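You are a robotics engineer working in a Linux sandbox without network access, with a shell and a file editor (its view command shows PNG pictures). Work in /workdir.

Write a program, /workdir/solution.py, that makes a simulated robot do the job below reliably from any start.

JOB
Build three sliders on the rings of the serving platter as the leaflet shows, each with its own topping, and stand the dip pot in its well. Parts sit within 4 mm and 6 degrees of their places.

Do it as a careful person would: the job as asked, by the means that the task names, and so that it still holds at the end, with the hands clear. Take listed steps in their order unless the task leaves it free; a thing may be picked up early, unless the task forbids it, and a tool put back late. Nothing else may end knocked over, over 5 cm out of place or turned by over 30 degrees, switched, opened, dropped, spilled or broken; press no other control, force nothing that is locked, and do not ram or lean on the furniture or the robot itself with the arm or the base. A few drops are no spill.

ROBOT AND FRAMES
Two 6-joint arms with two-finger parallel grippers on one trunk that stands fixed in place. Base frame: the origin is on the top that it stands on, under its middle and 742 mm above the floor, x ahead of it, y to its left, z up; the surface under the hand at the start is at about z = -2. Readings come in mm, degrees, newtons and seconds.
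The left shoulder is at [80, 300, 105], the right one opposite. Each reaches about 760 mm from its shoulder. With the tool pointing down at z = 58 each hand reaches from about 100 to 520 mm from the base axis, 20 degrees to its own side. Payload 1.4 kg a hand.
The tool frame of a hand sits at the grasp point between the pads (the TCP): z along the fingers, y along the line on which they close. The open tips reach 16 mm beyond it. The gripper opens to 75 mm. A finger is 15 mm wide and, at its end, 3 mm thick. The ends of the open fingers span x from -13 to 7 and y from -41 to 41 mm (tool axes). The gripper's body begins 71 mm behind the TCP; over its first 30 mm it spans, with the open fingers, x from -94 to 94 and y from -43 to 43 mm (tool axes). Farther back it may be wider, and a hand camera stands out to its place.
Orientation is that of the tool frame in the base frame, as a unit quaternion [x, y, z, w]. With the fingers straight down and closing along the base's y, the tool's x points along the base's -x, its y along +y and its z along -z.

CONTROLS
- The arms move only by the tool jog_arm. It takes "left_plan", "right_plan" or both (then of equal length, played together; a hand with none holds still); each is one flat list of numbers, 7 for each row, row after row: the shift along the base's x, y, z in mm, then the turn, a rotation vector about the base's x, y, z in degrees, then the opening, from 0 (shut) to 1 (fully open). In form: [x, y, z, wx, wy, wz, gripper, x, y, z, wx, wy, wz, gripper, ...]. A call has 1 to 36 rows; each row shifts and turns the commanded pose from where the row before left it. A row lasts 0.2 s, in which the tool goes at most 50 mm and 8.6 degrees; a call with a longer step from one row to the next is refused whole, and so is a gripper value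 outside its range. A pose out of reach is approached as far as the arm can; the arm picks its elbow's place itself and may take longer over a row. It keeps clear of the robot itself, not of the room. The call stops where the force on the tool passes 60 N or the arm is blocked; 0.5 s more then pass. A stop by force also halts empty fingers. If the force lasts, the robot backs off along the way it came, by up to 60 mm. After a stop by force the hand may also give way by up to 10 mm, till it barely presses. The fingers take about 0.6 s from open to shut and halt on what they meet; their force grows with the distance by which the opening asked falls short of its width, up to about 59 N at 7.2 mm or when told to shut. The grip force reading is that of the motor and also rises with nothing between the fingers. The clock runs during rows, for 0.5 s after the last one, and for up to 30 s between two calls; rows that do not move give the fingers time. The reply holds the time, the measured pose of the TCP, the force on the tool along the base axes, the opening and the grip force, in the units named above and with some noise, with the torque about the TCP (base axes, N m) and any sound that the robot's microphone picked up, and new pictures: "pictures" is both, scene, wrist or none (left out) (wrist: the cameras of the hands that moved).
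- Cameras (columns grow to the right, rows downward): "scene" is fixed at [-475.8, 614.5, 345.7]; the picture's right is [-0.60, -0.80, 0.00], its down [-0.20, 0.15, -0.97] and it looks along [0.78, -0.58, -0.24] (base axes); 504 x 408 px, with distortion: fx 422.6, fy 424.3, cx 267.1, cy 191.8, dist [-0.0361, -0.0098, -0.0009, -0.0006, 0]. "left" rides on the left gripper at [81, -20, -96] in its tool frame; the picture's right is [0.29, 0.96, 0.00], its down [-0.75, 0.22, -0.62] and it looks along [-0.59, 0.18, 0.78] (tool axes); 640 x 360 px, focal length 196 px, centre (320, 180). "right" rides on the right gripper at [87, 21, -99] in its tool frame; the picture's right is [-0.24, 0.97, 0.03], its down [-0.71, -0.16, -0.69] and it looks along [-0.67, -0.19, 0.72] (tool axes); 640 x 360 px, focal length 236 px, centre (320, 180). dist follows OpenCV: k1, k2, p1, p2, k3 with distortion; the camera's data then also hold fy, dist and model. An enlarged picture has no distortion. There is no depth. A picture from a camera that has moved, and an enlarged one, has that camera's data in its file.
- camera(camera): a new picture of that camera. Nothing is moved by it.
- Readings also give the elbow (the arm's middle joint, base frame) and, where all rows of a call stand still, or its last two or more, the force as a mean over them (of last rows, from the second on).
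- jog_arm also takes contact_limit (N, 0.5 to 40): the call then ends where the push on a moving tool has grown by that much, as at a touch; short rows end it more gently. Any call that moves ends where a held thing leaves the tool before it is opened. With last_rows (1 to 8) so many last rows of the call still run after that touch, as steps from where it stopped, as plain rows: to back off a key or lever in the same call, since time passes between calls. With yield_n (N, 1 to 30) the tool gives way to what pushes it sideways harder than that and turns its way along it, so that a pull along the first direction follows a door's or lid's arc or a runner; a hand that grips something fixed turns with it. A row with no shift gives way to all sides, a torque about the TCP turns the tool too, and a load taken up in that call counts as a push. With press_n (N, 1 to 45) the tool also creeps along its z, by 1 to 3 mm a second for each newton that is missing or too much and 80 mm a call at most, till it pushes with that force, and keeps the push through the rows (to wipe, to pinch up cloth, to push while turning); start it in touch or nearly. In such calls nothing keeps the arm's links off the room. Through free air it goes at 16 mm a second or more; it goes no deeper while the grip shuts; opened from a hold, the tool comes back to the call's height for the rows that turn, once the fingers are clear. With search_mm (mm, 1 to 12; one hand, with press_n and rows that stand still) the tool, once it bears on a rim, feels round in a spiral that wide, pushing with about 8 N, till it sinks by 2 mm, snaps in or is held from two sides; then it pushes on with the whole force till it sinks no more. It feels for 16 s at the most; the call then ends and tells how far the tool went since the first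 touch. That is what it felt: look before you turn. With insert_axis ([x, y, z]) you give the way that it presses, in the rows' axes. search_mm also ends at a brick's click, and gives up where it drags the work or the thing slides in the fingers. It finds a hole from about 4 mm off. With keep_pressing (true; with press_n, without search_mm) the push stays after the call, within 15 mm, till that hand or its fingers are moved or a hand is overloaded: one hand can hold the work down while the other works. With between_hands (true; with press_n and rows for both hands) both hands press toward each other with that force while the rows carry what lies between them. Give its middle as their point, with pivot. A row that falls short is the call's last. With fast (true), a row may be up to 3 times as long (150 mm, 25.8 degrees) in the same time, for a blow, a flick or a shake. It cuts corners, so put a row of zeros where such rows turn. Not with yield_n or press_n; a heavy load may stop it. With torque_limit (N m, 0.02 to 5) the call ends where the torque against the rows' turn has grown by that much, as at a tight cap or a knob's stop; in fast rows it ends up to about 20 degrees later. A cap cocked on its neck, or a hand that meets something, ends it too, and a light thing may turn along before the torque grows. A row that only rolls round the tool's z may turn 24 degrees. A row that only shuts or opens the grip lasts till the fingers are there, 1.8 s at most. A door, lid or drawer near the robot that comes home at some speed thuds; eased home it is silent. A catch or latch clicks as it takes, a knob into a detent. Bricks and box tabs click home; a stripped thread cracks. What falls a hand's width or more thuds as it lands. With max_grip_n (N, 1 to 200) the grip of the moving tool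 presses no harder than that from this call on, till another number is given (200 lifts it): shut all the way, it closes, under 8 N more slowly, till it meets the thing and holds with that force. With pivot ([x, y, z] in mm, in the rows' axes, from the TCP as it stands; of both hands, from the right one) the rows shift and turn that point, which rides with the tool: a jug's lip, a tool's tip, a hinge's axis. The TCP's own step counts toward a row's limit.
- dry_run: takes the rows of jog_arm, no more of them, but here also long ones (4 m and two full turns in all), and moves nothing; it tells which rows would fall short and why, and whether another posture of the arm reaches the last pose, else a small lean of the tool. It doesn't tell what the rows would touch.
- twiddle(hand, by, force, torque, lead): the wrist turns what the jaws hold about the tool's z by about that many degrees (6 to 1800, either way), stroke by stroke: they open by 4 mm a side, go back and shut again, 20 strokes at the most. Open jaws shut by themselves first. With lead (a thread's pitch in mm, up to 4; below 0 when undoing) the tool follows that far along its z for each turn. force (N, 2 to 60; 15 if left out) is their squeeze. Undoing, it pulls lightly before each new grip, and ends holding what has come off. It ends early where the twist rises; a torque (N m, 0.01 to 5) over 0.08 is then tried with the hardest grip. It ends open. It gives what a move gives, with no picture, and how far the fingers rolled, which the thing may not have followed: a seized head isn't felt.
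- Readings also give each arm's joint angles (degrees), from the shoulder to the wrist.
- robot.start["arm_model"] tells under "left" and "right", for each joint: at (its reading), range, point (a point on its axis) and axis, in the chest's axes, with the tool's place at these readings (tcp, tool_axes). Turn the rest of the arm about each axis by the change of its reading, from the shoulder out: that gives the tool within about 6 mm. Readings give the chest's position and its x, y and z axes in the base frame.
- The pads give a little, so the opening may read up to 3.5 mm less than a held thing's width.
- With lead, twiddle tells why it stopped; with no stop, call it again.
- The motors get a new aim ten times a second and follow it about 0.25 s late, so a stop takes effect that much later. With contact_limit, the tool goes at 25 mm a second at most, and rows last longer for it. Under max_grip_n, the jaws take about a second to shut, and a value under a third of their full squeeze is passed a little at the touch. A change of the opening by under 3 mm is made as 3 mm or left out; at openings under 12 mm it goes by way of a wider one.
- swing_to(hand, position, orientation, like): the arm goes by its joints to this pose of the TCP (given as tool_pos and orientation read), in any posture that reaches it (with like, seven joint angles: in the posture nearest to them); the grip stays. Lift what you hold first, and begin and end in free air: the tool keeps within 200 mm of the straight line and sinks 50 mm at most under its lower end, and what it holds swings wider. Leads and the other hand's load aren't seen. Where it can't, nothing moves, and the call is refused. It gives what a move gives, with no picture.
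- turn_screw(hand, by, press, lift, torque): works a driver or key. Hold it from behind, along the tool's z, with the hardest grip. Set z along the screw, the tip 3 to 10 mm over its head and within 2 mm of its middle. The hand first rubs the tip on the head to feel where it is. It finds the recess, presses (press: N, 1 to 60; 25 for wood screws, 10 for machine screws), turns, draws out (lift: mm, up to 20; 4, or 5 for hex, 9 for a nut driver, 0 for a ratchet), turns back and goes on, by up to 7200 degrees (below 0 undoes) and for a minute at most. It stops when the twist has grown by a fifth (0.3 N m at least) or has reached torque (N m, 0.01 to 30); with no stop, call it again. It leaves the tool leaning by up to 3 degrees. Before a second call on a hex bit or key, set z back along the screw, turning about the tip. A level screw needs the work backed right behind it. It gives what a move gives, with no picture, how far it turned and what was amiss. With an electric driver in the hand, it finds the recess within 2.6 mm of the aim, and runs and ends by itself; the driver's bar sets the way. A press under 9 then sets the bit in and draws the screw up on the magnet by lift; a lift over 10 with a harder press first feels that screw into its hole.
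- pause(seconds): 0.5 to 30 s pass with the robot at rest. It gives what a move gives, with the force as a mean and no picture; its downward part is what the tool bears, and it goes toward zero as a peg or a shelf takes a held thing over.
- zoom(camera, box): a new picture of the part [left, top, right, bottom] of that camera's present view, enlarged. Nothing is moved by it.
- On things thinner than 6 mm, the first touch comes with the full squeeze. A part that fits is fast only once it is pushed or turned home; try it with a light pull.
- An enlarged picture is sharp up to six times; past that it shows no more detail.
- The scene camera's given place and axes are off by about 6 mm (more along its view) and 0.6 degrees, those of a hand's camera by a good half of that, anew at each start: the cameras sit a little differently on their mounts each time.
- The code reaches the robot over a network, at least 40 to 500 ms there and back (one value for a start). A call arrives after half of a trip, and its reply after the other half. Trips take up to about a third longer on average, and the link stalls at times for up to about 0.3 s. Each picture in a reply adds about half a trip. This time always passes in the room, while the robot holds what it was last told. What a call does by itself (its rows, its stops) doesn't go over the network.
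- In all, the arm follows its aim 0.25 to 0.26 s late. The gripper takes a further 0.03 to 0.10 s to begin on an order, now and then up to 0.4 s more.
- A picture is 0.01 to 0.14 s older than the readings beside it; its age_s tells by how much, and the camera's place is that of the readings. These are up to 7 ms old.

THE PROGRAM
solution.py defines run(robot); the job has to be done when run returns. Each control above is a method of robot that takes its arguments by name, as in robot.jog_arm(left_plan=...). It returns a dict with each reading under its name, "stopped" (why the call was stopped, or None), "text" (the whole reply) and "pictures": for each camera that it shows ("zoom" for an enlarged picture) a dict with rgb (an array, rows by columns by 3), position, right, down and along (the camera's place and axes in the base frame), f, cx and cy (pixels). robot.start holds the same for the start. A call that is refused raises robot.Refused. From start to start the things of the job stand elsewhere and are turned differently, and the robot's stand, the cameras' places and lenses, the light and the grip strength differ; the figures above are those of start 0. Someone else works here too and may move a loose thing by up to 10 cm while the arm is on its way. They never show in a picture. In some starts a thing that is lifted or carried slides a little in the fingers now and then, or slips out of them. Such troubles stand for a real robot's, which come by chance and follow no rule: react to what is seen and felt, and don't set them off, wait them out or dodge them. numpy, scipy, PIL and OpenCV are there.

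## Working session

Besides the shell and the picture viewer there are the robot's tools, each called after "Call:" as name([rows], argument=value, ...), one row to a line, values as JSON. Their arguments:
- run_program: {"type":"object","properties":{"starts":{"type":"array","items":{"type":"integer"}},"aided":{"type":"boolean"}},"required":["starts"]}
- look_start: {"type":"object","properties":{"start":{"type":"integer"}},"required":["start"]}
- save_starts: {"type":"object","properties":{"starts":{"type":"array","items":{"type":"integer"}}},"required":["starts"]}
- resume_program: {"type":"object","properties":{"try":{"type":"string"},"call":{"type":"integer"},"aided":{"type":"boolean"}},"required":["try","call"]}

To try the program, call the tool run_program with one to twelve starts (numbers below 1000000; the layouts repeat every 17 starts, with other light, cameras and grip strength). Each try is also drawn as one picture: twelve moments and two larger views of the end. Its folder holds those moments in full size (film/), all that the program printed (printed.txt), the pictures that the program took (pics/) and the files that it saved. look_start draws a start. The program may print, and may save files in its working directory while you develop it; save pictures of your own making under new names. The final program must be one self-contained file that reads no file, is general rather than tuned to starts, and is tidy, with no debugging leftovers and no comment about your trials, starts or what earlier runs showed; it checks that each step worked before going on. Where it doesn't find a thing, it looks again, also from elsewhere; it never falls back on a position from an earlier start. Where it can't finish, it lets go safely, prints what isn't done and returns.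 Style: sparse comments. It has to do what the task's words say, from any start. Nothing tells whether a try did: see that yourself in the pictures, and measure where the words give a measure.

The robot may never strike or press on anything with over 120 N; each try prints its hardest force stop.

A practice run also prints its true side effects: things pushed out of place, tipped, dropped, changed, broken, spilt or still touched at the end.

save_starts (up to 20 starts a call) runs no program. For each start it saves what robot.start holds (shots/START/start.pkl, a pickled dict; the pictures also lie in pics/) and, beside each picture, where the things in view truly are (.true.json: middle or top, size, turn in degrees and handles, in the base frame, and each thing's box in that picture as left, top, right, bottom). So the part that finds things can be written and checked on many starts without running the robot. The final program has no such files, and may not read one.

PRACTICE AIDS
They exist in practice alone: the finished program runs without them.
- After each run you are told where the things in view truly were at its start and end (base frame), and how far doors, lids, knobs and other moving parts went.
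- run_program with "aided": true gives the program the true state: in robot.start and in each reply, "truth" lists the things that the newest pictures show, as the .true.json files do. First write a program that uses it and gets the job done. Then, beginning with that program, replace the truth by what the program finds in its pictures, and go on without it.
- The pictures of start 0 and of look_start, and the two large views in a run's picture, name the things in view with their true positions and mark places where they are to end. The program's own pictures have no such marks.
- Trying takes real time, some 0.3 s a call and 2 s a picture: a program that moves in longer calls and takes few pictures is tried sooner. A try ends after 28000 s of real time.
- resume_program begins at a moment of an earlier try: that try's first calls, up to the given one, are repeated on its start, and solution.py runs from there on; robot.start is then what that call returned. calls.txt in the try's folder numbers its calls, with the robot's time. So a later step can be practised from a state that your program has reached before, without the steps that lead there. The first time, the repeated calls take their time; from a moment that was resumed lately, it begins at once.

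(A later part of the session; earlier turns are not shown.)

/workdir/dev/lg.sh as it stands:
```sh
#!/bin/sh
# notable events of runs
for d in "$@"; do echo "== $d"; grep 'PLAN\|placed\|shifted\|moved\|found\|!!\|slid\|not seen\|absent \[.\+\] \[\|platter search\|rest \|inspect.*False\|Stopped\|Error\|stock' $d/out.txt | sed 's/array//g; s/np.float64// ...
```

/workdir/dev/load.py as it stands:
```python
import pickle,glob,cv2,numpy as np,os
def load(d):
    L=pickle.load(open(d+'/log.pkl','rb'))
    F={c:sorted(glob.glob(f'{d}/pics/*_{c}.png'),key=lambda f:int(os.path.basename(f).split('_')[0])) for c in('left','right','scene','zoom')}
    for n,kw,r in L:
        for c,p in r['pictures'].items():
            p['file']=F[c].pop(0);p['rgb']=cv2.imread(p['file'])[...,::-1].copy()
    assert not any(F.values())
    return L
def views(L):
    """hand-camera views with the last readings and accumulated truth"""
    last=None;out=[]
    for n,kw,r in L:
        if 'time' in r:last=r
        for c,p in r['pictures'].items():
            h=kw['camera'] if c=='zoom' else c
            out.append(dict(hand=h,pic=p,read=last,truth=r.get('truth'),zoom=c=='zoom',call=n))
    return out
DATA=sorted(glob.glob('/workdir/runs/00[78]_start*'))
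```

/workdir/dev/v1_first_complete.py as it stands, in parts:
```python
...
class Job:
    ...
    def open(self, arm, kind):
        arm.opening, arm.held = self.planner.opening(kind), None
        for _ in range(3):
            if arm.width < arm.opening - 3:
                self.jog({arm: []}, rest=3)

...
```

View /workdir/runs/025_start3/film.png

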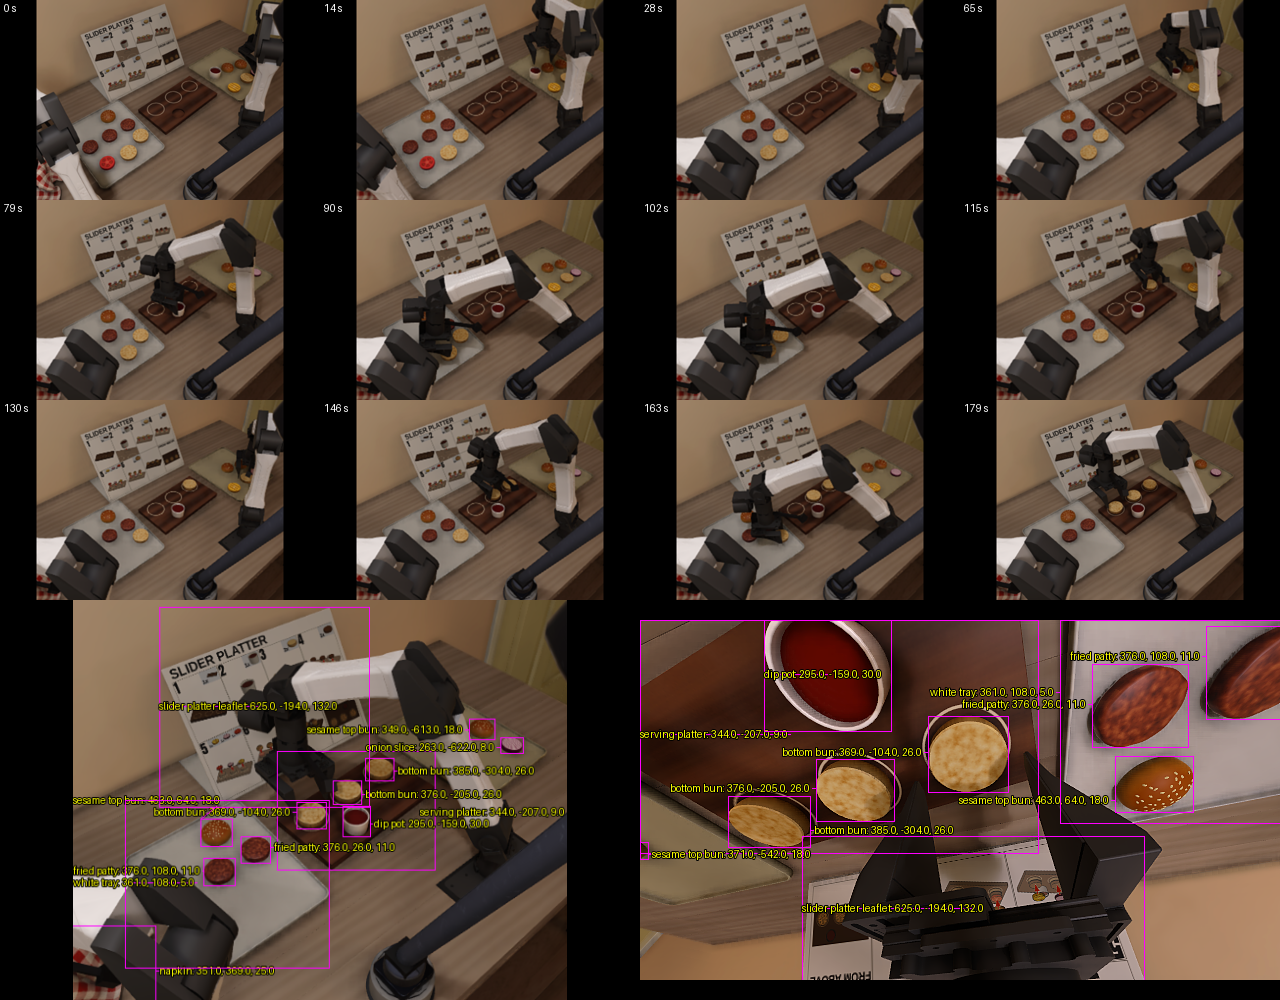

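```bash
cd /workdir && export OMP_NUM_THREADS=1 OPENBLAS_NUM_THREADS=1; grep -v 'settle\|travel\|held' runs/025_start3/out.txt | head -50 | cut -c1-200; cat dev/ov.py dev/env.py dev/pl.py; python3 - <<'E'
import pickle,numpy as np
np.set_printoptions(precision=1,suppress=True,linewidth=200)
SN=pickle.load(open('runs/025_start3/snap.pkl','rb'))
for sn in SN[::4]:
    print(sn['n'],[(p.round().tolist(),s) for k,p,R,r,s in sn['parts'] if k=='patty'])
E
```

```text
      tip residual [ 0.  -0.5 -0.   0.5] [0.76, 0.93]
   tips left [ 2.3 -2.4 -4.6] 0.76
      tip residual [ 0.3  1.3 -0.3 -1.2] [0.88, 0.84]
   tips right [ 3.7  0.5 -4.6] 0.84
platter evidence [ 615.  729.  813. 1135.]
stock [] [0.6 3.9 1. ] 1.026740749707796
tray 3.03 [ 352.2 -535.9   11.6] [318.5 259.7   0. ] 1.999999999999765
tray 1.23 [ 368.5 -181.7   11.6] [325. 265.   0.] 0.0
PLAN dip pot [48.4 44.  -6.5] right [ 379.5 -453.4    4.4] tilt 0 turn 20 cost 0.2 None
   look 11 ['dip', 'bot', 'oni', 'top', 'top', 'pla'] absent [] [-0.1 -0.  -0. ] 1.0258
   inspect 12 dip pot True [ 0.1  0.  -0. ] [-0.2 -0.  -0. ]
   inspect 13 dip pot True [ 0.1 -0.  -0.1] [-0.1  0.   0. ]
   inspect 14 dip pot True [-0.  -0.2 -0. ] [0.1 0.2 0. ]
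   width dip pot -1.9
   look 17 ['bot', 'bot', 'pat', 'pla'] absent [] [ 0.3 -0.4  0.1] 1.0265
   look 19 ['bot', 'bot', 'pat', 'pla'] absent [] [ 0.2 -0.4  0.3] 1.0282
   shifted patty [-1.7 -0.3 18.2] 234
   look 21 ['bot', 'bot', 'pla', 'pat'] absent [] [ 0.4  0.6 -0.4] 1.0275
   inspect 22 dip pot True [1.2 1.7 0.2] [ 0.4  0.6 -0.4]
   placed dip pot (array([ 1.9, -1.5, -0.1]), array([0.1, 0.4]))
PLAN bottom bun [-97. -32.   0.] right [275.1  96.6   3.1] tilt 10 turn 0 cost 0.5 None
   look 23 ['bot', 'pat', 'bot', 'tom', 'top'] absent [] [ 0.3  0.2 -0.1] 1.0251
   inspect 24 bottom bun True [ 0.  -0.3  0.1] [ 0.3  0.3 -0.1]
   inspect 25 bottom bun True [-0.4 -0.3  0.2] [0.4 0.3 0. ]
   inspect 26 bottom bun True [-0.1 -0.2  0.2] [0.  0.4 0. ]
   width bottom bun -4.7
   look 29 ['top', 'pla'] absent [] [-0.2  0.4  0.2] 1.0248
   look 31 ['top', 'pla'] absent [] [ 0.  -0.   0.5] 1.0267
   look 33 ['top', 'pla'] absent [] [-0.  -0.1  0.1] 1.027
   inspect 34 bottom bun True [0.8 0.  0.1] [-0.  -0.1  0. ]
   placed bottom bun (array([-0.2, -0.7, -0. ]), array([ 0.1, -0. ]))
PLAN bottom bun [  0. -32.   0.] right [ 275.4 -549.4    3.3] tilt 10 turn 0 cost 0.5 None
   look 35 ['bot', 'oni', 'top', 'top'] absent [] [ 0.1  0.3 -0.2] 1.0256
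   inspect 36 bottom bun True [ 0.1 -0.8 -0.2] [0.1 0.5 0.1]
   inspect 37 bottom bun True [-0.6 -0.3 -0.1] [0.4 0.6 0.2]
   inspect 38 bottom bun True [-0.2 -0.2 -0.1] [0.2 0.3 0.2]
   width bottom bun -4.4
   shifted patty [ 5.9  1.6 10.6] 191
   look 41 ['top', 'pla', 'pat'] absent [] [-0.1  0.   0.2] 1.0257
   shifted patty [ 7.9 -5.8  9.7] 179
   look 43 ['top', 'pla', 'pat'] absent [] [-0.1  0.7  0.3] 1.026
   shifted patty [ 8.1 -1.6  7.9] 198
   look 45 ['top', 'pla', 'pat'] absent [] [-0.4  0.4 -0.2] 1.0259
   inspect 46 bottom bun True [-0.3 -0.1  0.1] [-0.3  0.5 -0.2]
   placed bottom bun (array([-0.1,  0.2, -0. ]), array([ 0.1, -0. ]))
PLAN bottom bun [ 97. -32.   0.] right [307.6  18.5   3.3] tilt 0 turn 0 cost 0.3 None
   shifted patty [-3.4  4.4 19.4] 186
   look 47 ['pat', 'bot', 'pat', 'pla', 'pat'] absent [] [-0.1 -0.5  0. ] 1.0278
   inspect 48 bottom bun True [ 0.1  0.  -0. ] [-0.2 -0.5  0.2]
   inspect 49 bottom bun True [-0.2 -0.   0.1] [ 0.4  0.1 -0. ]
from env import *
ims=[]
for a in sys.argv[2:]:
    if '_' in a:SN=snaps('runs/'+a)
    else:ims.append(overlay(SN[int(a)]))
cv2.imwrite('dev/m1.png',mont(ims,int(sys.argv[1]),1 if int(sys.argv[1])<3 else .8))
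import sys,glob,time;sys.path.insert(0,'/workdir/dev')
from load import *; from mont import mont
for f in sorted(glob.glob('/workdir/dev/src/*.py')):exec(compile(open(f).read(),f,'exec'))
np.set_printoptions(precision=2,suppress=True,linewidth=200)
def dots(im,U,col,k=1,r=12):
    for u in U: cv2.circle(im,tuple(map(int,np.clip(((u+.5)*k-.5)*16,-1e6,1e6))),r,col,-1,cv2.LINE_AA,4)
def show(v,k=1,g=.7): return cv2.resize(np.uint8(255*(v.image[...,::-1]/255)**g),None,fx=k,fy=k,interpolation=cv2.INTER_CUBIC)
def drawfit(im,f,k=1):dots(im,f.points[f.on_edge],(0,255,0),k);dots(im,f.points[~f.on_edge],(0,0,255),k)
def label(im,u,t):cv2.putText(im,t,(int(u[0])-20,int(u[1])),0,.4,(255,255,0),1,cv2.LINE_AA)
def snaps(d,f=None):
    L=pickle.load(open(d+'/log.pkl','rb'));SN=pickle.load(open(f or d+'/snap.pkl','rb'))
    F={c:sorted(glob.glob(f'{d}/pics/*_{c}.png'),key=lambda f:int(os.path.basename(f).split('_')[0])) for c in('left','right','scene','zoom')}
    for n,kw,r in L:
        for c,p in r['pictures'].items():p['file']=F[c].pop(0) if F[c] else None
    for sn in SN:
        (c,p),=L[sn['call']][2]['pictures'].items();sn['pic']=p;sn['zoom']=c=='zoom';sn['file']=p['file'];sn['truth']=L[sn['call']][2].get('truth')
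    return {sn['n']:sn for sn in SN}
def restore(sn):
    v=View({**sn['pic'],'rgb':cv2.imread(sn['file'])[...,::-1]});S=Scene([]);S.common=sn['common']
    for k in('p','R','hand_p','hand_R','width'):setattr(v,k,sn[k])
    h=sn['held'];v.arm=SimpleNamespace(held=h and SimpleNamespace(part=Thing(h[0],None,None,None),p=h[1],R=h[2],size=h[3]))
    S.parts=[Thing(*t[:4]) for t in sn['parts']];S.platter=Thing('platter',*sn['platter'],on_platter());S.mask(v);return S,v
def overlay(sn,k=1):
    S,v=restore(sn);im=show(v,k);h=v.arm.held
    for kind,p,R,s,rank in [(t.kind,t.p,t.R,S.size,v.rank.get(t,0)) for t in S.parts+[S.platter] if t is S.platter or not S.covered(t)]+([(h.part.kind,v.hand_p+v.hand_R@h.p,v.hand_R@h.R,h.size,200)] if h else []):
        f=fit(v,kind,p,R,s,8.,1.5,rank)
        if f and norm(p-v.p)<400:
            drawfit(im,f,k);label(im,f.points.mean(0)*k,f'{kind[:3]} m{f.match:.2f} s{f.shown:.2f} L{likeness(v,f,rank):.2f}')
    label(im,(25,12),str(sn['n']));return im
def light(d):
    L=pickle.load(open(d+'/log.pkl','rb'))
    for p in L[0][2]['pictures'].values():p['rgb']=np.zeros((2,2,3))
    return L
# pl.py RUN..: per placement: true error in the hand's frame (x toward camera, y closing) before release, after opening, after rising, at the end
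import sys,pickle,numpy as np
NM={'bottom bun':'bottom bun','patty':'fried patty','tomato':'tomato slice','onion':'onion slice','pineapple':'pineapple slice','top bun':'sesame top bun','dip pot':'dip pot'}
def plat(T):
    P=[t for t in T if t['name'].startswith('serv')][0];s=P['size'][0]/300;a=np.radians(P['yaw']);R=np.array([[np.cos(a),-np.sin(a)],[np.sin(a),np.cos(a)]])
    return np.array([[-97,-32],[0,-32],[97,-32],[48.4,44]])*s@R.T+P['centre'][:2],s
if __name__=='__main__':
  for d in sys.argv[1:]:
    L=pickle.load(open(d+'/log.pkl','rb'));SN=pickle.load(open(d+'/snap.pkl','rb'));G,s=plat(L[0][2]['truth']);print(d,'size ratio %.3f'%(SN[-1]['common'][2]/s))
    for i,sn in enumerate(SN[:-1]):
        if sn['held'] and not SN[i+1]['held']:
            kind=sn['held'][0];g=min(G,key=lambda g:np.linalg.norm(g-sn['hand_p'][:2]));y=sn['hand_R'][:2,1];y=y/np.linalg.norm(y);A=np.array([[-y[1],y[0]],y]);out=[]
            for k in (i,i+1,i+2,-1):
                T=[t for t in L[SN[min(k,len(SN)-1)]['call']][2]['truth'] if t['name']==NM[kind]]
                t=min(T,key=lambda t:np.linalg.norm(t['centre'][:2]-g),default=None)
                out.append('%5.1f %5.1f t%d'%(*(A@(t['centre'][:2]-g)),t['tilt']) if t else '-')
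            print('  %3d %-5s %-10s tilt %2.0f'%(sn['n'],sn['arm'],kind,np.degrees(np.arccos(-sn['hand_R'][2,2]))),' | '.join(out))
11 [([372.0, -112.0, 4.0], False), ([386.0, 192.0, 4.0], False), ([387.0, 111.0, 4.0], False)]
15 [([371.0, -112.0, 4.0], False), ([386.0, 192.0, 4.0], False), ([388.0, 111.0, 4.0], False)]
19 [([373.0, -112.0, 3.0], False), ([385.0, 191.0, 3.0], False), ([385.0, 110.0, 3.0], True)]
23 [([363.0, -113.0, 3.0], False), ([384.0, 191.0, 3.0], True), ([384.0, 109.0, 3.0], False)]
27 [([363.0, -113.0, 4.0], False), ([383.0, 190.0, 4.0], False), ([384.0, 109.0, 4.0], False)]
31 [([363.0, -113.0, 3.0], False), ([384.0, 191.0, 3.0], False), ([384.0, 109.0, 3.0], False)]
35 [([363.0, -113.0, 3.0], False), ([383.0, 191.0, 3.0], False), ([383.0, 109.0, 3.0], False)]
39 [([363.0, -113.0, 3.0], False), ([383.0, 191.0, 3.0], False), ([383.0, 109.0, 3.0], False)]
43 [([361.0, -107.0, 3.0], True), ([383.0, 190.0, 3.0], False), ([383.0, 109.0, 3.0], False)]
47 [([377.0, -94.0, 3.0], True), ([383.0, 191.0, 3.0], True), ([383.0, 109.0, 3.0], True)]
51 [([378.0, -93.0, 3.0], False), ([383.0, 191.0, 3.0], False), ([383.0, 109.0, 3.0], False)]
55 [([378.0, -93.0, 3.0], False), ([383.0, 191.0, 3.0], False), ([383.0, 109.0, 3.0], False)]
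```

```bash
cd /workdir && export OMP_NUM_THREADS=1 OPENBLAS_NUM_THREADS=1; cat dev/t17.py dev/replay.py dev/load.py; grep -h 'stock\|platter ev\|^tray' runs/025_start1[34]/out.txt; grep -c stock runs/02*/out.txt | grep -v ':1'; du -sh runs; df -h /workdir | tail -1
```

```text
from env import *
import io,contextlib
ims=[]
for d in DATA[int(sys.argv[1])::2]:
    L=load(d);V=views(L);t0=time.time()
    A={h:Arm(h,L[0][2]) for h in('left','right')};S=Scene(list(A.values()))
    with contextlib.redirect_stdout(io.StringIO()):
      for i in(14,15):
        a=A[V[i]['hand']];a.read(V[i]['read']);v=View(V[i]['pic']);v.p,v.R=a.stated_eye,a.eye_axes;dm,sc=fingertips([v],a.width);a.eye=a.stated_eye+dm;t0=min(t0,sc)
      for i in range(1,9):
        a=A[V[i]['hand']];a.read(V[i]['read']);S.add(a,V[i]['pic'])
      miss=S.take_stock()
    T={t['name']:t for v in V for t in v['truth'] or [] if 'tray' in t['name']}
    print(d[-3:],miss,round(t0,2),[(t['centre'],t['size'],t['yaw']%90) for t in sorted(T.values(),key=lambda t:t['centre'][1])]);S.find_trays();sys.stdout.flush()
import sys,os,pickle;sys.path.insert(0,'/workdir/dev')
from load import load
d=os.path.abspath(sys.argv[1]);L=load(d)
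class R:
    class Refused(Exception):pass
    start=L[0][2];i=0
    def __getattr__(s,n):
        def f(**kw):
            s.i+=1;assert L[s.i][0]==n,(s.i,n,L[s.i][0]);return L[s.i][2]
        return f
src=open('/workdir/solution.py').read();os.makedirs('/tmp/rp',exist_ok=True);os.chdir('/tmp/rp');exec(src);run(R())
import pickle,glob,cv2,numpy as np,os
def load(d):
    L=pickle.load(open(d+'/log.pkl','rb'))
    F={c:sorted(glob.glob(f'{d}/pics/*_{c}.png'),key=lambda f:int(os.path.basename(f).split('_')[0])) for c in('left','right','scene','zoom')}
    for n,kw,r in L:
        for c,p in r['pictures'].items():
            p['file']=F[c].pop(0);p['rgb']=cv2.imread(p['file'])[...,::-1].copy()
    assert not any(F.values())
    return L
def views(L):
    """hand-camera views with the last readings and accumulated truth"""
    last=None;out=[]
    for n,kw,r in L:
        if 'time' in r:last=r
        for c,p in r['pictures'].items():
            h=kw['camera'] if c=='zoom' else c
            out.append(dict(hand=h,pic=p,read=last,truth=r.get('truth'),zoom=c=='zoom',call=n))
    return out
DATA=sorted(glob.glob('/workdir/runs/00[78]_start*'))
platter evidence [308. 673.]
stock ['patty'] [-8.1  3.8  1. ] 1.00534930177999
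platter evidence [ 658.  784. 1034. 1206. 1657.]
stock [] [-6.4  3.8  1. ] 1.0071384745867664
tray 3.14 [ 343.3 -238.9    4.6] [315.2 257.1   0. ] 172.0
tray 3.52 [422.2 434.5   4.6] [318.5 259.7   0. ] 174.0
platter evidence [399. 416. 600. 847.]
stock ['top bun', 'top bun'] [-2.   3.8  1. ] 1.0460742687029883
platter evidence [ 796.  839. 1193. 1667.]
stock ['top bun'] [-2.1  3.8  1. ] 1.046135296432632
platter evidence [1109. 1208. 1373. 1651. 2271.]
stock ['top bun'] [-2.8  3.7  1. ] 1.0479377658801698
platter evidence [1567. 1610. 1847. 2280. 3149.]
stock [] [-2.4  3.6  1. ] 1.0484372146995022
tray 2.53 [ 340.1 -391.1    8.6] [308.8 251.8   0. ] 174.0
tray 3.38 [377.4 287.8   8.6] [315.2 257.1   0. ] 173.0
runs/020_start4/out.txt:2
runs/022_start4/out.txt:2
runs/025_start13/out.txt:2
runs/025_start14/out.txt:4
2.2G	runs
/dev/vda        252G  3.7G   78G   5% /
```

```bash
cd /workdir && dev/lg.sh runs/025_start{0,12,13,15,16}
```

```text
== runs/025_start0
stock [] [1.5 3.7 0.9] 0.9305912089573054
PLAN bottom bun [ 97. -32. 0.] left [251.8 289.3 5.5] tilt 0 turn 10 cost 0.0 None
 look 23 ['pat', 'bot', 'bot', 'top', 'pat', 'pla'] absent ['bottom bun'] [-0.1 -0.2 0.1] 0.9376
 inspect 24 bottom bun False [0. 0. 0.] [-0.1 -0.2 0.1]
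 found bottom bun [254.4 318.9 3.5] [-0. 0. 1.]
 placed dip pot (([-0.3, 1.5, 0. ]), ([-0. , 0.1]))
PLAN bottom bun [ 97. -32. 0.] left [254.4 318.9 3.5] tilt 0 turn 10 cost 0.0 None
 rest [1. 1. 0.] ((1.0), ([ 0.1, 0.7, -1.7])) ((1.0), ([ 0. , 0.4, -1.5]), ([-0.1, 1.2]))
 placed bottom bun (([-4.9, 2.2, 0. ]), ([-0., -0.]))
 placed bottom bun (([-4.9, 2.2, 0. ]), ([-0., -0.]))
PLAN bottom bun [ 97. -32. 0.] left [343.5 25.6 19. ] tilt 0 turn 0 cost 0.0 None
 placed bottom bun (([ 1.8, -1.3, 0. ]), ([-0., -0.]))
== runs/025_start12
stock [] [-6. 3.7 1. ] 1.0023020806504346
PLAN patty [ 97. -32. 16.] left [310.8 308.6 -2.7] tilt 0 turn 0 cost 0.4 None
 !! stopped in row 3 (left hand): the held thing left the tool; the commanded pose is now the measured one []
 slid
 placed patty None
 found patty [317.6 308.3 -7.8] [-0. 0. 1.]
 placed patty None
PLAN patty [ 97. -32. 16.] left [317.6 308.3 -7.8] tilt 0 turn 0 cost 0.4 None
 rest [1. 1. 0.] ((0.94), ([ 0.1, -0. , -2.7])) ((0.94), ([ 0.5, 0.1, -3.2]), ([-0.4, 2.3]))
 placed patty (([1. , 0.5, 0. ]), ([0., 0.]))
 placed top bun (([1.5, 1.8, 0.1]), ([-0. , -0.1]))
PLAN top bun [ 97. -32. 41.] right [122.2 89.9 52.4] tilt 10 turn 0 cost 0.6 None
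 !! stopped in row 3 (right hand): the held thing left the tool; the commanded pose is now the measured one []
 slid
 placed top bun (([1.1, 1.4, 0.1]), ([ 0. , -0.1]))
 placed top bun (([ 2.3, -2.3, 0.1]), ([-0., 0.]))
PLAN top bun [ 0. -32. 40.] left [218.8 95.2 52.2] tilt 0 turn 0 cost 0.0 None
 placed top bun (([-0. , -0.2, 0.1]), ([-0., 0.]))
== runs/025_start13
stock ['patty'] [-8.1 3.8 1. ] 1.00534930177999
stock [] [-6.4 3.8 1. ] 1.0071384745867664
PLAN top bun [ 0. -32. 40.] right [ 363.3 -151.3 -3.4] tilt 20 turn 30 cost 8.7 [-65. 45. 0.]
 placed top bun (([-64.9, 77.1, -40.1]), ([ 0. , -0.1]))
 placed top bun (([-64.9, 77.1, -40.1]), ([ 0. , -0.1]))
PLAN top bun [ 0. -32. 40.] left [335.1 125.8 11.1] tilt 0 turn -20 cost 0.2 None
 slid
 placed top bun (([-0. , -0.9, -0.1]), ([-0., 0.]))
PLAN top bun [-97. -32. 40.] right [ 377.2 -231. -3.3] tilt 20 turn 0 cost 8.3 [-65. 45. 0.]
 placed top bun (([ 31.9, 75.9, -40.1]), ([ 0. , -0.2]))
 placed top bun (([ 31.9, 75.9, -40.1]), ([ 0. , -0.2]))
PLAN top bun [-97. -32. 40.] left [335.7 126.9 10.8] tilt 0 turn -20 cost 0.4 None
 slid
 placed top bun (([-2.2, -0.3, -0.1]), ([-0.1, -0. ]))
== runs/025_start15
stock [] [-4. 3.8 1. ] 1.017377346843706
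 placed top bun (([ 1.8, 1.4, -0.1]), ([-0.1, -0.1]))
PLAN top bun [ 0. -32. 40.] left [283.3 168.3 55.6] tilt 0 turn 0 cost 0.0 None
 placed top bun (([ 1.7, 1.2, -0.1]), ([-0.1, 0.1]))
PLAN top bun [-97. -32. 40.] right [ 424.4 -311.1 0.5] tilt 28 turn -60 cost 11.8 [-65. 45. 0.]
 placed top bun (([ 36.2, 81. , -40.7]), ([-0. , -0.1]))
 placed top bun (([ 36.2, 81. , -40.7]), ([-0. , -0.1]))
PLAN top bun [-97. -32. 40.] left [361.4 102.7 14.7] tilt 0 turn 0 cost 0.0 None
 placed top bun (([-0.8, 0.6, -0.2]), ([ 0., -0.]))
== runs/025_start16
stock [] [-2.9 3.6 1. ] 1.0156467622888417
 placed bottom bun (([ 0.1, -2.8, -0. ]), ([ 0.1, -0.2]))
PLAN bottom bun [ 97. -32. 0.] left [398.8 43.2 15.1] tilt 10 turn -20 cost 0.9 None
 placed bottom bun (([ 2. , -1.1, -0. ]), ([ 0.1, -0.2]))
PLAN bottom bun [-97. -32. 0.] left [172.1 471.8 1.1] tilt 0 turn -50 cost 5.0 None
 slid
 placed bottom bun None
 found bottom bun [175.8 474.5 -0.1] [-0. 0. 1.]
 placed bottom bun None
PLAN bottom bun [-97. -32. 0.] left [175.8 474.5 -0.1] tilt 0 turn -50 cost 1.5 None
 rest [1. 1. 0.] ((1.0), ([ 0.9, -0.4, -2. ])) ((1.0), ([ 0.8, -0.6, -1.9]), ([0.1, 0.7]))
 slid
 placed bottom bun None
 found bottom bun [176.6 476. -0.4] [-0. 0. 1.]
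 placed bottom bun None
PLAN bottom bun [-97. -32. 0.] left [176.6 476. -0.4] tilt 0 turn -50 cost 1.2 None
 rest [1. 1. 0.] ((0.99), ([ 1.4, -0.3, -2.2])) ((0.99), ([ 1.4, -0.4, -2.1]), ([0.1, 0.7]))
 slid
 placed bottom bun (([-2.1, -0.2, 0.1]), ([ 0.1, -0.2]))
PLAN patty [ 0. -32. 16.] left [306.5 313. 1. ] tilt 0 turn 20 cost 0.2 None
 look 99 ['pat', 'pat'] absent ['top bun'] [-0.7 -0.1 -0. ] 1.0195
 placed patty (([-0.8, 0.5, -0. ]), ([-0., 0.]))
PLAN top bun [ 0. -32. 40.] left [384.8 360. 0.8] tilt 10 turn 0 cost 0.5 None
 look 171 [] absent ['top bun'] [0. 0. 0.] 1.0181
 inspect 172 top bun False [ 0. -0. -0.] [0. 0. 0.]
 found top bun [386.4 330.1 -6.6] [-0. -0. 1.]
 placed top bun (([-0.5, 0.8, -0. ]), ([0.1, 0. ]))
PLAN top bun [ 0. -32. 40.] left [386.4 330.1 -6.6] tilt 10 turn 0 cost 0.5 None
 rest [1. 1. 0.] ((0.88), ([-7.4, 0. , -0.4])) ((0.99), ([-5.3, 0.8, -2.3]), ([-4.7, -2.9]))
 rest [1. 1. 0.] ((0.92), ([-1.4, -0.6, 0.1])) ((0.96), ([ 0.1, -0.1, -1.3]), ([-2.9, -3.2]))
 placed top bun (([-1.4, 0.2, -0.1]), ([-0.1, 0.1]))
```

```bash
cd /workdir && awk '/PLAN bottom bun \[-97/{f=1} /PLAN patty/{f=0} f' runs/025_start16/out.txt | sed 's/array//g; s/np.float64//g; s/  */ /g' | cut -c1-130; echo; awk '/PLAN patty \[ 97/{f=1} /found patty/{f=0;exit} f' runs/025_start12/out.txt | sed 's/array//g; s/np.float64//g; s/  */ /g' | cut -c1-130; echo;  awk '/PLAN top bun .*122.2/{f=1} f{print} f&&/placed/{exit}' runs/025_start12/out.txt | sed 's/array//g; s/np.float64//g; s/  */ /g' | cut -c1-130; cat dev/tr.py
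```

```text
PLAN bottom bun [-97. -32. 0.] left [172.1 471.8 1.1] tilt 0 turn -50 cost 5.0 None
 travel [299.9 29.6 77.2] [ 0.4 0.2 -0.4] 70.9
 travel [170.2 471.6 75.2] [-0.7 0.2 2.6] 70.9
 travel [170.2 471.6 56.6] [-1.6 0.7 1.4] 70.9
 look 59 ['pat', 'pat', 'bot'] absent [] [ 0.2 -0.2 -0.3] 1.0201
 inspect 60 bottom bun True [ 0.5 0.2 -0.1] [ 0.1 -0.3 -0.1]
 inspect 61 bottom bun True [ 0.3 -0.1 -0.1] [-0.5 0.1 0. ]
 settle [-0.4 0.6 5.2]
 inspect 62 bottom bun True [ 0.1 0.1 -0.1] [-0.1 -0.2 0. ]
 settle [-0.2 -0.9 5. ]
 settle [-0.1 0.1 1.5]
 width bottom bun 0.1
 held [-1.8 -0. 20. ] raw [-2.6 -1.3 3.7] [ 0.1 -0.1 0. ] [1.0, 1.0] 59.2
 held [-1.8 -0. 20. ] raw [ 2.6 0.9 17.1] [ 0.8 1.2 -0. ] [1.0] 44.1
 slid
 travel [174.2 473.7 100.1] [-0.1 0.1 0.5] 0.0
 placed bottom bun None
 travel [174.5 472.9 135. ] [-0.2 0. -0.2] 70.7
 look 65 ['pat', 'pat', 'pat'] absent [] [-0.1 0.2 -0. ] 1.0198
 travel [228.6 441.5 140. ] [-0.4 0.3 0.7] 70.7
 look 66 ['pat', 'pat', 'pat'] absent [] [-0.3 0.3 -0. ] 1.0198
 found bottom bun [175.8 474.5 -0.1] [-0. 0. 1.]
PLAN bottom bun [-97. -32. 0.] left [175.8 474.5 -0.1] tilt 0 turn -50 cost 1.5 None
 travel [173.8 474.3 55.4] [ 0.2 -2.9 -0.1] 70.7
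 look 67 ['pat', 'pat'] absent [] [ 0.5 -0.1 -0.1] 1.0199
 rest [1. 1. 0.] ((1.0), ([ 0.9, -0.4, -2. ])) ((1.0), ([ 0.8, -0.6, -1.9]), ([0.1, 0.7]))
 inspect 68 bottom bun True [-0.3 -0.9 1.2] [ 0.5 -0. -0.1]
 inspect 69 bottom bun True [-0.3 -0. 0. ] [ 0.2 0. -0. ]
 settle [-0.2 1.2 6.3]
 inspect 70 bottom bun True [ 0.2 -0.2 -0. ] [-0.4 0.2 0. ]
 settle [-1.5 -0.6 4.8]
 settle [-0.3 -0. 1.4]
 width bottom bun -0.1
 held [-2.2 -0. 19.6] raw [-3.2 -1.3 4.1] [ 0.1 -0.1 0. ] [1.0, 1.0] 59.0
 held [-2.2 -0. 19.6] raw [ 2.4 0.9 17.9] [0.7 1.1 0. ] [1.0] 42.8
 slid
 travel [174.5 475.1 100.6] [ 0.6 0.7 -0.9] 9.7
 placed bottom bun None
 travel [174.6 475. 135. ] [ 0.1 -0.1 -0.3] 71.5
 look 73 ['pat', 'pat', 'pat'] absent [] [-0.2 0.1 -0. ] 1.0199
 travel [228.6 441.5 140. ] [-1.3 0.6 0.9] 71.5
 look 74 ['pat', 'pat', 'pat'] absent [] [-0.4 0.2 -0. ] 1.0199
 found bottom bun [176.6 476. -0.4] [-0. 0. 1.]
PLAN bottom bun [-97. -32. 0.] left [176.6 476. -0.4] tilt 0 turn -50 cost 1.2 None
 travel [174.6 475.8 55.1] [-1.3 -1.7 0.8] 71.5
 look 75 ['pat', 'pat'] absent [] [ 0.3 0.2 -0.2] 1.0199
 rest [1. 1. 0.] ((0.99), ([ 1.4, -0.3, -2.2])) ((0.99), ([ 1.4, -0.4, -2.1]), ([0.1, 0.7]))
 inspect 76 bottom bun True [ 0.5 -0.9 1.7] [ 0.5 0.1 -0.1]
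 inspect 77 bottom bun True [-0. -0. 0.] [ 0. 0. -0.]
 settle [-0.3 0.7 6.2]
 inspect 78 bottom bun True [-0. -0.2 0. ] [0. 0.3 0.1]
 settle [0.4 1.1 5.2]
 settle [-0.5 0.1 2.1]
 width bottom bun -0.3
 held [-2.9 -0. 19.9] raw [-3. -1.3 3.9] [ 0.1 -0.1 0. ] [1.0, 1.0] 58.9
 held [-2.9 -0. 19.9] raw [ 0. -0. 5.] [10.9 -2.4 0.2] [0.71, 1.0] 55.1
 slid
 travel [177. 474.8 88.9] [ 0.2 1.3 -0.3] 55.1
 travel [198.3 13.7 86.9] [-1. -3. 2.8] 55.1
 travel [198.3 13.7 60.5] [-0.4 2.1 1.9] 55.1
 look 81 ['top', 'pla'] absent [] [ 0.1 -0.1 0.3] 1.02
 held [-2.9 -0. 24.8] raw [ 0. 0. -0.] [-0. -0. -0.] [0.99, 1.0] 55.1
 look 83 ['top', 'pla'] absent [] [-0.3 -0.4 0.2] 1.0199
 held [-2.9 -0. 24.8] raw [ 0.4 0.1 -0.4] [-0. -0. -0.] [0.99, 0.99] 55.1
 settle [ 0.5 -0. 7.4]
 settle [-1.4 -0.2 2.9]
 settle [0.2 0.1 2.4]
 look 85 ['top', 'pin', 'pla'] absent [] [ 0. -0.8 0.1] 1.02
 inspect 86 bottom bun True [-1.8 -0.5 0.2] [ 0. -0.8 0. ]
 placed bottom bun (([-2.1, -0.2, 0.1]), ([ 0.1, -0.2]))

PLAN patty [ 97. -32. 16.] left [310.8 308.6 -2.7] tilt 0 turn 0 cost 0.4 None
 travel [308.8 308.6 57.8] [-2.2 -0.6 1. ] 67.2
 travel [308.8 308.6 52.3] [0.2 1.2 1.9] 67.2
 look 59 ['top', 'pat', 'pat', 'pat', 'pla'] absent [] [ 0.6 -0.6 -0.4] 1.0036
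 inspect 60 patty True [ 0.3 0. -0.1] [ 0.4 -0.7 -0.4]
 inspect 61 patty True [-0.3 -0.1 0.2] [ 0.5 0. -0.1]
 settle [-0.4 0.9 5.7]
 inspect 62 patty True [-0.2 -0.2 0.1] [ 0.3 0.5 -0. ]
 settle [0.4 0.4 5.3]
 settle [-0.5 -0.2 1.5]
 width patty -0.2
 held [-1.2 0. 18.6] raw [-1.8 0.2 -0.2] [-0. -0. 0.] [0.93, 0.93] 55.2
 !! stopped in row 3 (left hand): the held thing left the tool; the commanded pose is now the measured one []
 held [-1.2 0. 18.6] raw [-4.7 1.4 21. ] [ 2.9 -3. 0.1] [0.98] 44.8
 slid
 travel [310.6 306.8 83.7] [ 2.5 0.6 -2.1] 20.8
 placed patty None
 travel [312.2 306.8 135. ] [-0.8 -0.5 -1.6] 67.2
 look 65 ['top', 'pat', 'pat', 'pla'] absent [] [-0. -0.3 -0.3] 1.0041

PLAN top bun [ 97. -32. 41.] right [122.2 89.9 52.4] tilt 10 turn 0 cost 0.6 None
 travel [121.7 86.2 113.1] [-2.7 -3.8 1.2] 70.4
 look 162 ['pla'] absent [] [-0.2 -0.3 0.3] 1.0042
 inspect 163 top bun True [-0. -0.5 -0. ] [-0.1 -0.3 0.2]
 inspect 164 top bun True [ 0.2 -0. -0. ] [-0.5 0.1 0. ]
 settle [-0.3 0.3 7.3]
 inspect 165 top bun True [ 0.2 -0.1 -0. ] [-0.7 0.3 0.1]
 settle [1.3 2.3 6.8]
 settle [0.5 1.4 3.8]
 settle [-0.1 -1.4 0.4]
 width top bun -7.8
 held [-0.3 -0. 18.3] raw [-0. 0.3 0.4] [-0. 0. 0.] [0.98, 0.98] 50.4
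 held [-0.3 -0. 18.3] raw [-0. 0.1 -0.1] [-0. 0. 0.] [1.0, 0.96] 50.4
 travel [122. 85.4 96.3] [-0.8 0.1 -0.2] 50.4
 travel [123.1 88.4 99.1] [ 0.4 -0.9 0.8] 50.4
 look 168 ['pla'] absent [] [-0.9 0.3 0.2] 1.0042
 held [-0.3 -0. 18.3] raw [-0.3 -0. 0.3] [-0. 0. 0.] [1.0, 0.95] 50.4
 !! stopped in row 3 (right hand): the held thing left the tool; the commanded pose is now the measured one []
 look 170 ['pla'] absent [] [-0.9 0.2 0.2] 1.0042
 held [-0.3 -0. 18.3] raw [ 1.4 -0.2 8.8] [-0. -0. 0.] [0.95, 1.0] 48.4
 slid
 settle [ 0.1 -2.2 -0.2]
 settle [-1. -1.8 1.4]
 settle [-0.2 0.4 2.8]
 settle [-0.2 -0.8 1.8]
 look 172 ['pla'] absent [] [-0.3 0.3 0.2] 1.0042
 inspect 173 top bun True [-1. -1.4 0. ] [-0.3 0.3 0.1]
 placed top bun (([1.1, 1.4, 0.1]), ([ 0. , -0.1]))
# tr.py RUN x y [radius]: truth over time of things near x,y
import sys,pickle,numpy as np
d=sys.argv[1];L=pickle.load(open(d+'/log.pkl','rb'));SN={s['call']:s['n'] for s in pickle.load(open(d+'/snap.pkl','rb'))};c=np.array(sys.argv[2:4],float);last=None
for i,(n,kw,r) in enumerate(L):
    if r['pictures'] and r.get('truth'):
        b=[(t['name'][:3],[int(v) for v in t['centre']],t['tilt']) for t in r['truth'] if 'centre' in t and np.linalg.norm(t['centre'][:2]-c)<float((sys.argv+[30])[4])]
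        if b and b!=last:print('call',i,'look',SN.get(i),*b);last=b
```

```bash
cd /workdir && cat > dev/calls.py <<'E'
# calls.py RUN view_from view_to: calls between two views
import sys,pickle,numpy as np
np.set_printoptions(precision=1,suppress=True,linewidth=200)
d=sys.argv[1];L=pickle.load(open(d+'/log.pkl','rb'));SN={s['n']:s for s in pickle.load(open(d+'/snap.pkl','rb'))}
a,b=SN[int(sys.argv[2])],SN[int(sys.argv[3])];h=a['arm']
for i in range(a['call'],b['call']+1):
    n,kw,r=L[i]
    if n=='jog_arm' and h+'_plan' in kw:
        P=np.reshape(kw[h+'_plan'],(-1,7));print(i,r['time'],len(P),P[:,:3].sum(0),round(P[-1,6]*75),kw.get('max_grip_n'),'|',r[h+'_tool_pos'],r[h+'_ft_force'],r[h+'_grip_width'],r[h+'_gripper_force'],r['stopped'] or '')
    else:print(i,n,[(t['name'][:3],t['centre'],t['tilt']) for t in r.get('truth') or [] if 'centre' in t and np.linalg.norm(t['centre'][:2]-a['hand_p'][:2])<35])
E
python3 dev/calls.py runs/025_start16 62 64;  python3 dev/calls.py runs/025_start16 78 80; python3 dev/calls.py runs/025_start16 26 28;python3 dev/calls.py runs/025_start16 38 40; grep -h 'width' runs/02[345]*/out.txt | awk '{k=$2; v=$NF; a[k]=a[k]" "v} END{for(k in a)print k,a[k]}' | python3 -c "
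import sys,numpy as np
for l in sys.stdin:
    k,*v=l.split();v=np.sort(np.array(v,float));print(k,len(v),v[:4],np.median(v),v[-6:])"; export OMP_NUM_THREADS=1; python3 dev/ov.py 2 025_start16 59 62 63 64
```

```text
142 zoom [('bot', [185.0, 473.0, 5.0], 0)]
143 208.5 1 [ 0.2  0.9 -2.8] 71 None | [181.7, 476.6, 19.9] [-1.4, -1.6, -0.1] 70.9 0.1 
144 214.8 4 [0. 0. 0.] 0 1.5 | [181.9, 477.3, 20.1] [-1.2, -0.8, -0.5] 59.2 1.1 
145 216.4 4 [0. 0. 0.] 0 1.5 | [181.9, 477.3, 20.1] [-2.0, -2.0, -0.4] 59.2 1.3 
146 zoom [('bot', [186.0, 472.0, 5.0], 0)]
147 218.7 3 [ 0.  -0.3 20.1] 0 None | [184.1, 477.1, 38.8] [0.6, 0.0, -0.5] 44.1 0.1 
148 zoom [('bot', [187.0, 473.0, 5.0], 0)]
182 zoom [('bot', [188.0, 475.0, 5.0], 0)]
183 291.3 1 [-0.4 -1.1 -2.8] 71 None | [184.1, 477.8, 20.6] [-0.3, 0.3, 0.6] 71.5 0.1 
184 297.7 4 [0. 0. 0.] 0 1.5 | [183.8, 478.0, 20.1] [-1.7, -2.0, -1.5] 58.9 1.7 
185 299.3 4 [0. 0. 0.] 0 1.5 | [183.8, 478.0, 20.1] [-0.8, -1.4, -0.8] 58.9 2.2 
186 zoom [('bot', [188.0, 473.0, 5.0], 0)]
187 301.2 3 [ 0.1 -0.3 20.1] 0 None | [186.5, 477.7, 38.1] [-0.5, -0.5, -1.3] 55.1 1.5 
188 zoom [('bot', [190.0, 474.0, 20.0], 7)]
56 zoom [('bot', [228.0, 315.0, 5.0], 0)]
57 104.9 1 [-0.5  1.1 -3.2] 71 None | [224.0, 312.8, 20.6] [-2.8, 0.1, -0.5] 71.3 0.0 
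58 108.0 4 [0. 0. 0.] 0 1.5 | [224.4, 313.1, 20.1] [1.1, 0.6, 1.2] 51.1 4.1 
59 109.6 4 [0. 0. 0.] 0 1.5 | [224.4, 313.1, 20.1] [1.3, -0.1, 2.0] 51.1 4.0 
60 zoom [('bot', [228.0, 315.0, 5.0], 0)]
61 111.7 3 [-0.3 -0.1 20.1] 0 None | [226.0, 312.6, 39.7] [-0.9, 0.2, -0.1] 51.1 3.9 
62 zoom [('bot', [230.0, 315.0, 25.0], 1)]
84 zoom [('bot', [411.0, 44.0, 20.0], 0)]
85 136.9 1 [ 0.3  0.4 -3.7] 71 None | [409.4, 44.2, 35.3] [-2.8, 2.3, -0.6] 71.3 0.0 
86 137.9 1 [ 0.  -0.3 -1.1] 71 None | [409.7, 43.8, 34.8] [-1.8, 1.4, 0.6] 71.3 0.1 
87 140.3 4 [0. 0. 0.] 0 1.5 | [410.6, 43.7, 33.6] [-1.8, -0.6, 0.4] 52.7 2.6 
88 141.9 4 [0. 0. 0.] 0 1.5 | [410.6, 43.7, 33.6] [-1.0, 0.1, 0.4] 52.7 2.4 
89 zoom [('bot', [410.0, 44.0, 20.0], 0)]
90 143.7 3 [-0.   0.3 20. ] 0 None | [411.1, 43.7, 49.0] [0.2, 0.5, -2.0] 52.7 2.5 
91 zoom [('bot', [410.0, 44.0, 34.0], 0)]
tomato 24 [-16.  -13.9 -13.3 -12.6] -7.05 [-5.3 -4.9 -3.5 -3.1 -3.1 -2.1]
dip 17 [-2.5 -2.  -1.9 -1.9] -1.5 [-1.4 -1.3 -1.3 -1.2 -1.  -0.9]
pineapple 17 [-1.6 -1.3 -1.3 -1.1] -0.8 [-0.5 -0.4 -0.4 -0.3 -0.3 -0.3]
onion 18 [-1.6 -1.5 -1.5 -1.4] -0.8500000000000001 [-0.6 -0.5 -0.5 -0.3 -0.2 -0.1]
bottom 61 [-16.5 -15.7 -15.  -14.2] -7.6 [-3.4 -3.3 -3.3 -0.3 -0.1  0.1]
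top 61 [-16.2 -16.  -16.  -14.9] -7.7 [-3.9 -3.8 -3.7 -3.5 -3.4 -3.4]
patty 52 [-1.4 -1.3 -1.3 -1.2] -0.25 [0.  0.1 0.1 0.2 0.2 0.3]
```

View /workdir/dev/m1.png

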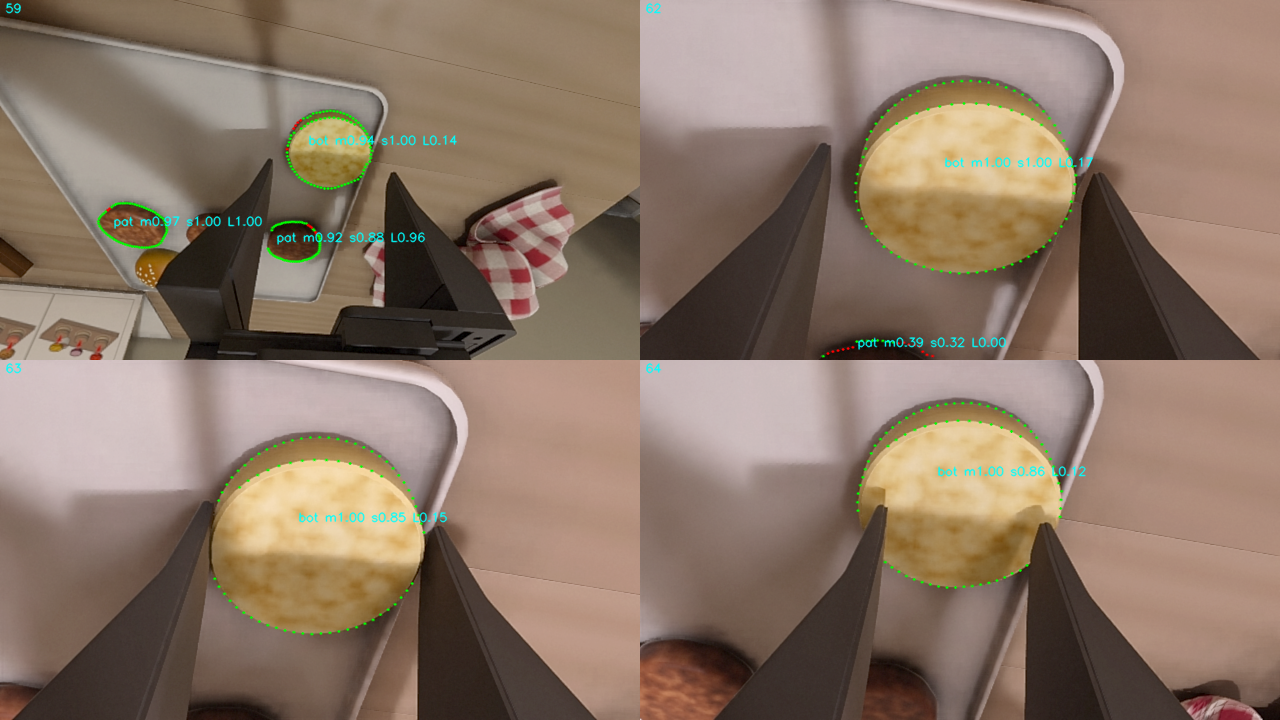

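```bash
cd /workdir && python3 - <<'E'
import pickle,glob,re
for d in sorted(glob.glob('runs/02[345]*')):
    L=pickle.load(open(d+'/log.pkl','rb'))
    T={}
    for n,kw,r in L[:25]:
        for t in r.get('truth') or []:
            if 'tray' in t['name'] or 'serv' in t['name']:T[t['name']]=t
    SN=pickle.load(open(d+'/snap.pkl','rb'))
    P=T.pop('serving platter')
    print(d,'platter off',(SN[0]['platter'][0][:2]-P['centre'][:2]).round(),[(t['centre'][:2],t['size'],t['yaw']%90) for t in sorted(T.values(),key=lambda t:t['centre'][1])])
    print('     ',[re.sub(' +',' ',l.strip())[:60] for l in open(d+'/out.txt') if l.startswith('tray')])
E
```

```text
runs/023_start5 platter off [-9.  4.] [([352.0, -237.0], [270.0, 330.0, 12.0], 6.0), ([275.0, 441.0], [270.0, 330.0, 12.0], 7.0)]
      ['tray 3.42 [ 345.4 -232.7 13.1] [331.5 270.3 0. ] 5.999999999', 'tray 3.65 [264.2 441.5 13.1] [328.3 267.7 0. ] 6.99999999999']
runs/024_start2 platter off [5. 2.] [([365.0, -496.0], [269.0, 328.0, 12.0], 2.0), ([346.0, 134.0], [269.0, 328.0, 12.0], 2.0)]
      ['tray 3.31 [ 371.5 -494.2 7.4] [328.3 267.7 0. ] 1.9999999999', 'tray 3.24 [349.8 134.7 7.4] [328.3 267.7 0. ] 1.999999999999']
runs/024_start4 platter off [ 7. -1.] [([378.0, -250.0], [257.0, 314.0, 11.0], 88.0), ([383.0, 398.0], [257.0, 314.0, 11.0], 0.0)]
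      ['tray 3.09 [ 379.6 -251.1 12.9] [308.8 251.8 0. ] 179.0000000', 'tray 3.46 [391. 393.5 12.9] [312. 254.4 0. ] 0.0']
runs/024_start6 platter off [ 8. -0.] [([405.0, -328.0], [266.0, 325.0, 12.0], 83.0), ([350.0, 360.0], [266.0, 325.0, 12.0], 2.0)]
      ['tray 3.27 [ 410.7 -327.3 9.7] [325. 265. 0.] 173.0', 'tray 3.68 [357.6 358.3 9.7] [325. 265. 0.] 2.99999999999968']
runs/024_start7 platter off [1. 1.] [([332.0, -336.0], [268.0, 328.0, 12.0], 86.0), ([375.0, 293.0], [268.0, 328.0, 12.0], 86.0)]
      ['tray 3.34 [ 335.2 -333.9 9.3] [328.3 267.7 0. ] 177.00000000', 'tray 3.61 [372.2 293.9 9.3] [328.3 267.7 0. ] 176.0000000000']
runs/024_start8 platter off [-13.   2.] [([335.0, -212.0], [269.0, 329.0, 12.0], 85.0), ([396.0, 415.0], [269.0, 329.0, 12.0], 84.0)]
      ['tray 3.31 [ 324.7 -210.5 13.1] [328.3 267.7 0. ] 174.9999999', 'tray 3.48 [379.9 414.3 13.1] [328.3 267.7 0. ] 174.999999999']
runs/024_start9 platter off [-3.  0.] [([385.0, -395.0], [264.0, 323.0, 12.0], 89.0), ([348.0, 246.0], [264.0, 323.0, 12.0], 3.0)]
      ['tray 3.26 [ 381.4 -390.5 6.3] [325. 265. 0.] 0.0', 'tray 3.55 [342.5 244.4 6.3] [321.8 262.4 0. ] 2.999999999999']
runs/025_start0 platter off [-1. -4.] [([376.0, -276.0], [253.0, 309.0, 11.0], 11.0), ([314.0, 381.0], [253.0, 309.0, 11.0], 6.0)]
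      ['tray 3.42 [ 370.5 -277.6 12.5] [308.8 251.8 0. ] 10.99999999', 'tray 3.41 [315.8 371.8 12.5] [308.8 251.8 0. ] 5.99999999999']
runs/025_start1 platter off [-1. -3.] [([341.0, -341.0], [253.0, 310.0, 11.0], 88.0), ([330.0, 338.0], [253.0, 310.0, 11.0], 89.0)]
      ['tray 2.88 [ 333.8 -346.3 6.5] [305.5 249.1 0. ] 178.00000000', 'tray 3.43 [330.1 333.2 6.5] [312. 254.4 0. ] 179.00000000000']
runs/025_start10 platter off [-5. -2.] [([320.0, -377.0], [264.0, 322.0, 12.0], 88.0), ([348.0, 252.0], [264.0, 322.0, 12.0], 88.0)]
      ['tray 3.25 [ 315.6 -378.2 8.1] [321.8 262.4 0. ] 177.00000000', 'tray 3.39 [339.5 248.5 8.1] [321.8 262.4 0. ] 178.0000000000']
runs/025_start11 platter off [7. 4.] [([361.0, -206.0], [262.0, 321.0, 12.0], 6.0), ([319.0, 427.0], [262.0, 321.0, 12.0], 1.0)]
      ['tray 3.32 [ 366.5 -205. 11.6] [321.8 262.4 0. ] 6.9999999999', 'tray 3.4 [321.5 429.1 11.6] [321.8 262.4 0. ] 1.999999999999']
runs/025_start12 platter off [ 4. -3.] [([347.0, -312.0], [255.0, 311.0, 11.0], 0.0), ([292.0, 309.0], [255.0, 311.0, 11.0], 7.0)]
      ['tray 2.81 [ 347.7 -313.8 5. ] [308.8 251.8 0. ] 0.0', 'tray 3.61 [296.8 305.5 5. ] [312. 254.4 0. ] 6.9999999999999']
runs/025_start13 platter off [5. 2.] [([341.0, -238.0], [258.0, 315.0, 11.0], 82.0), ([419.0, 432.0], [258.0, 315.0, 11.0], 83.0)]
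      ['tray 3.14 [ 343.3 -238.9 4.6] [315.2 257.1 0. ] 172.0', 'tray 3.52 [422.2 434.5 4.6] [318.5 259.7 0. ] 174.0']
runs/025_start14 platter off [-5. -7.] [([356.0, -386.0], [257.0, 314.0, 11.0], 84.0), ([382.0, 297.0], [257.0, 314.0, 11.0], 83.0)]
      ['tray 2.53 [ 340.1 -391.1 8.6] [308.8 251.8 0. ] 174.0', 'tray 3.38 [377.4 287.8 8.6] [315.2 257.1 0. ] 173.0']
runs/025_start15 platter off [  8. -13.] [([397.0, -210.0], [269.0, 329.0, 12.0], 7.0), ([318.0, 415.0], [269.0, 329.0, 12.0], 7.0)]
      ['tray 3.09 [ 391.5 -217.5 7. ] [321.8 262.4 0. ] 6.9999999999', 'tray 3.29 [328. 401.7 7. ] [328.3 267.7 0. ] 6.9999999999999']
runs/025_start16 platter off [-12.  -1.] [([335.0, -228.0], [251.0, 307.0, 11.0], 3.0), ([297.0, 390.0], [251.0, 307.0, 11.0], 5.0)]
      ['tray 2.96 [ 318.8 -233. 8.1] [299. 243.8 0. ] 2.999999999999', 'tray 3.34 [286.5 385.3 8.1] [305.5 249.1 0. ] 4.999999999999']
runs/025_start3 platter off [ 7. -2.] [([348.0, -538.0], [263.0, 321.0, 12.0], 2.0), ([361.0, 108.0], [263.0, 321.0, 12.0], 0.0)]
      ['tray 3.03 [ 352.2 -535.9 11.6] [318.5 259.7 0. ] 1.999999999', 'tray 1.23 [ 368.5 -181.7 11.6] [325. 265. 0.] 0.0']
```

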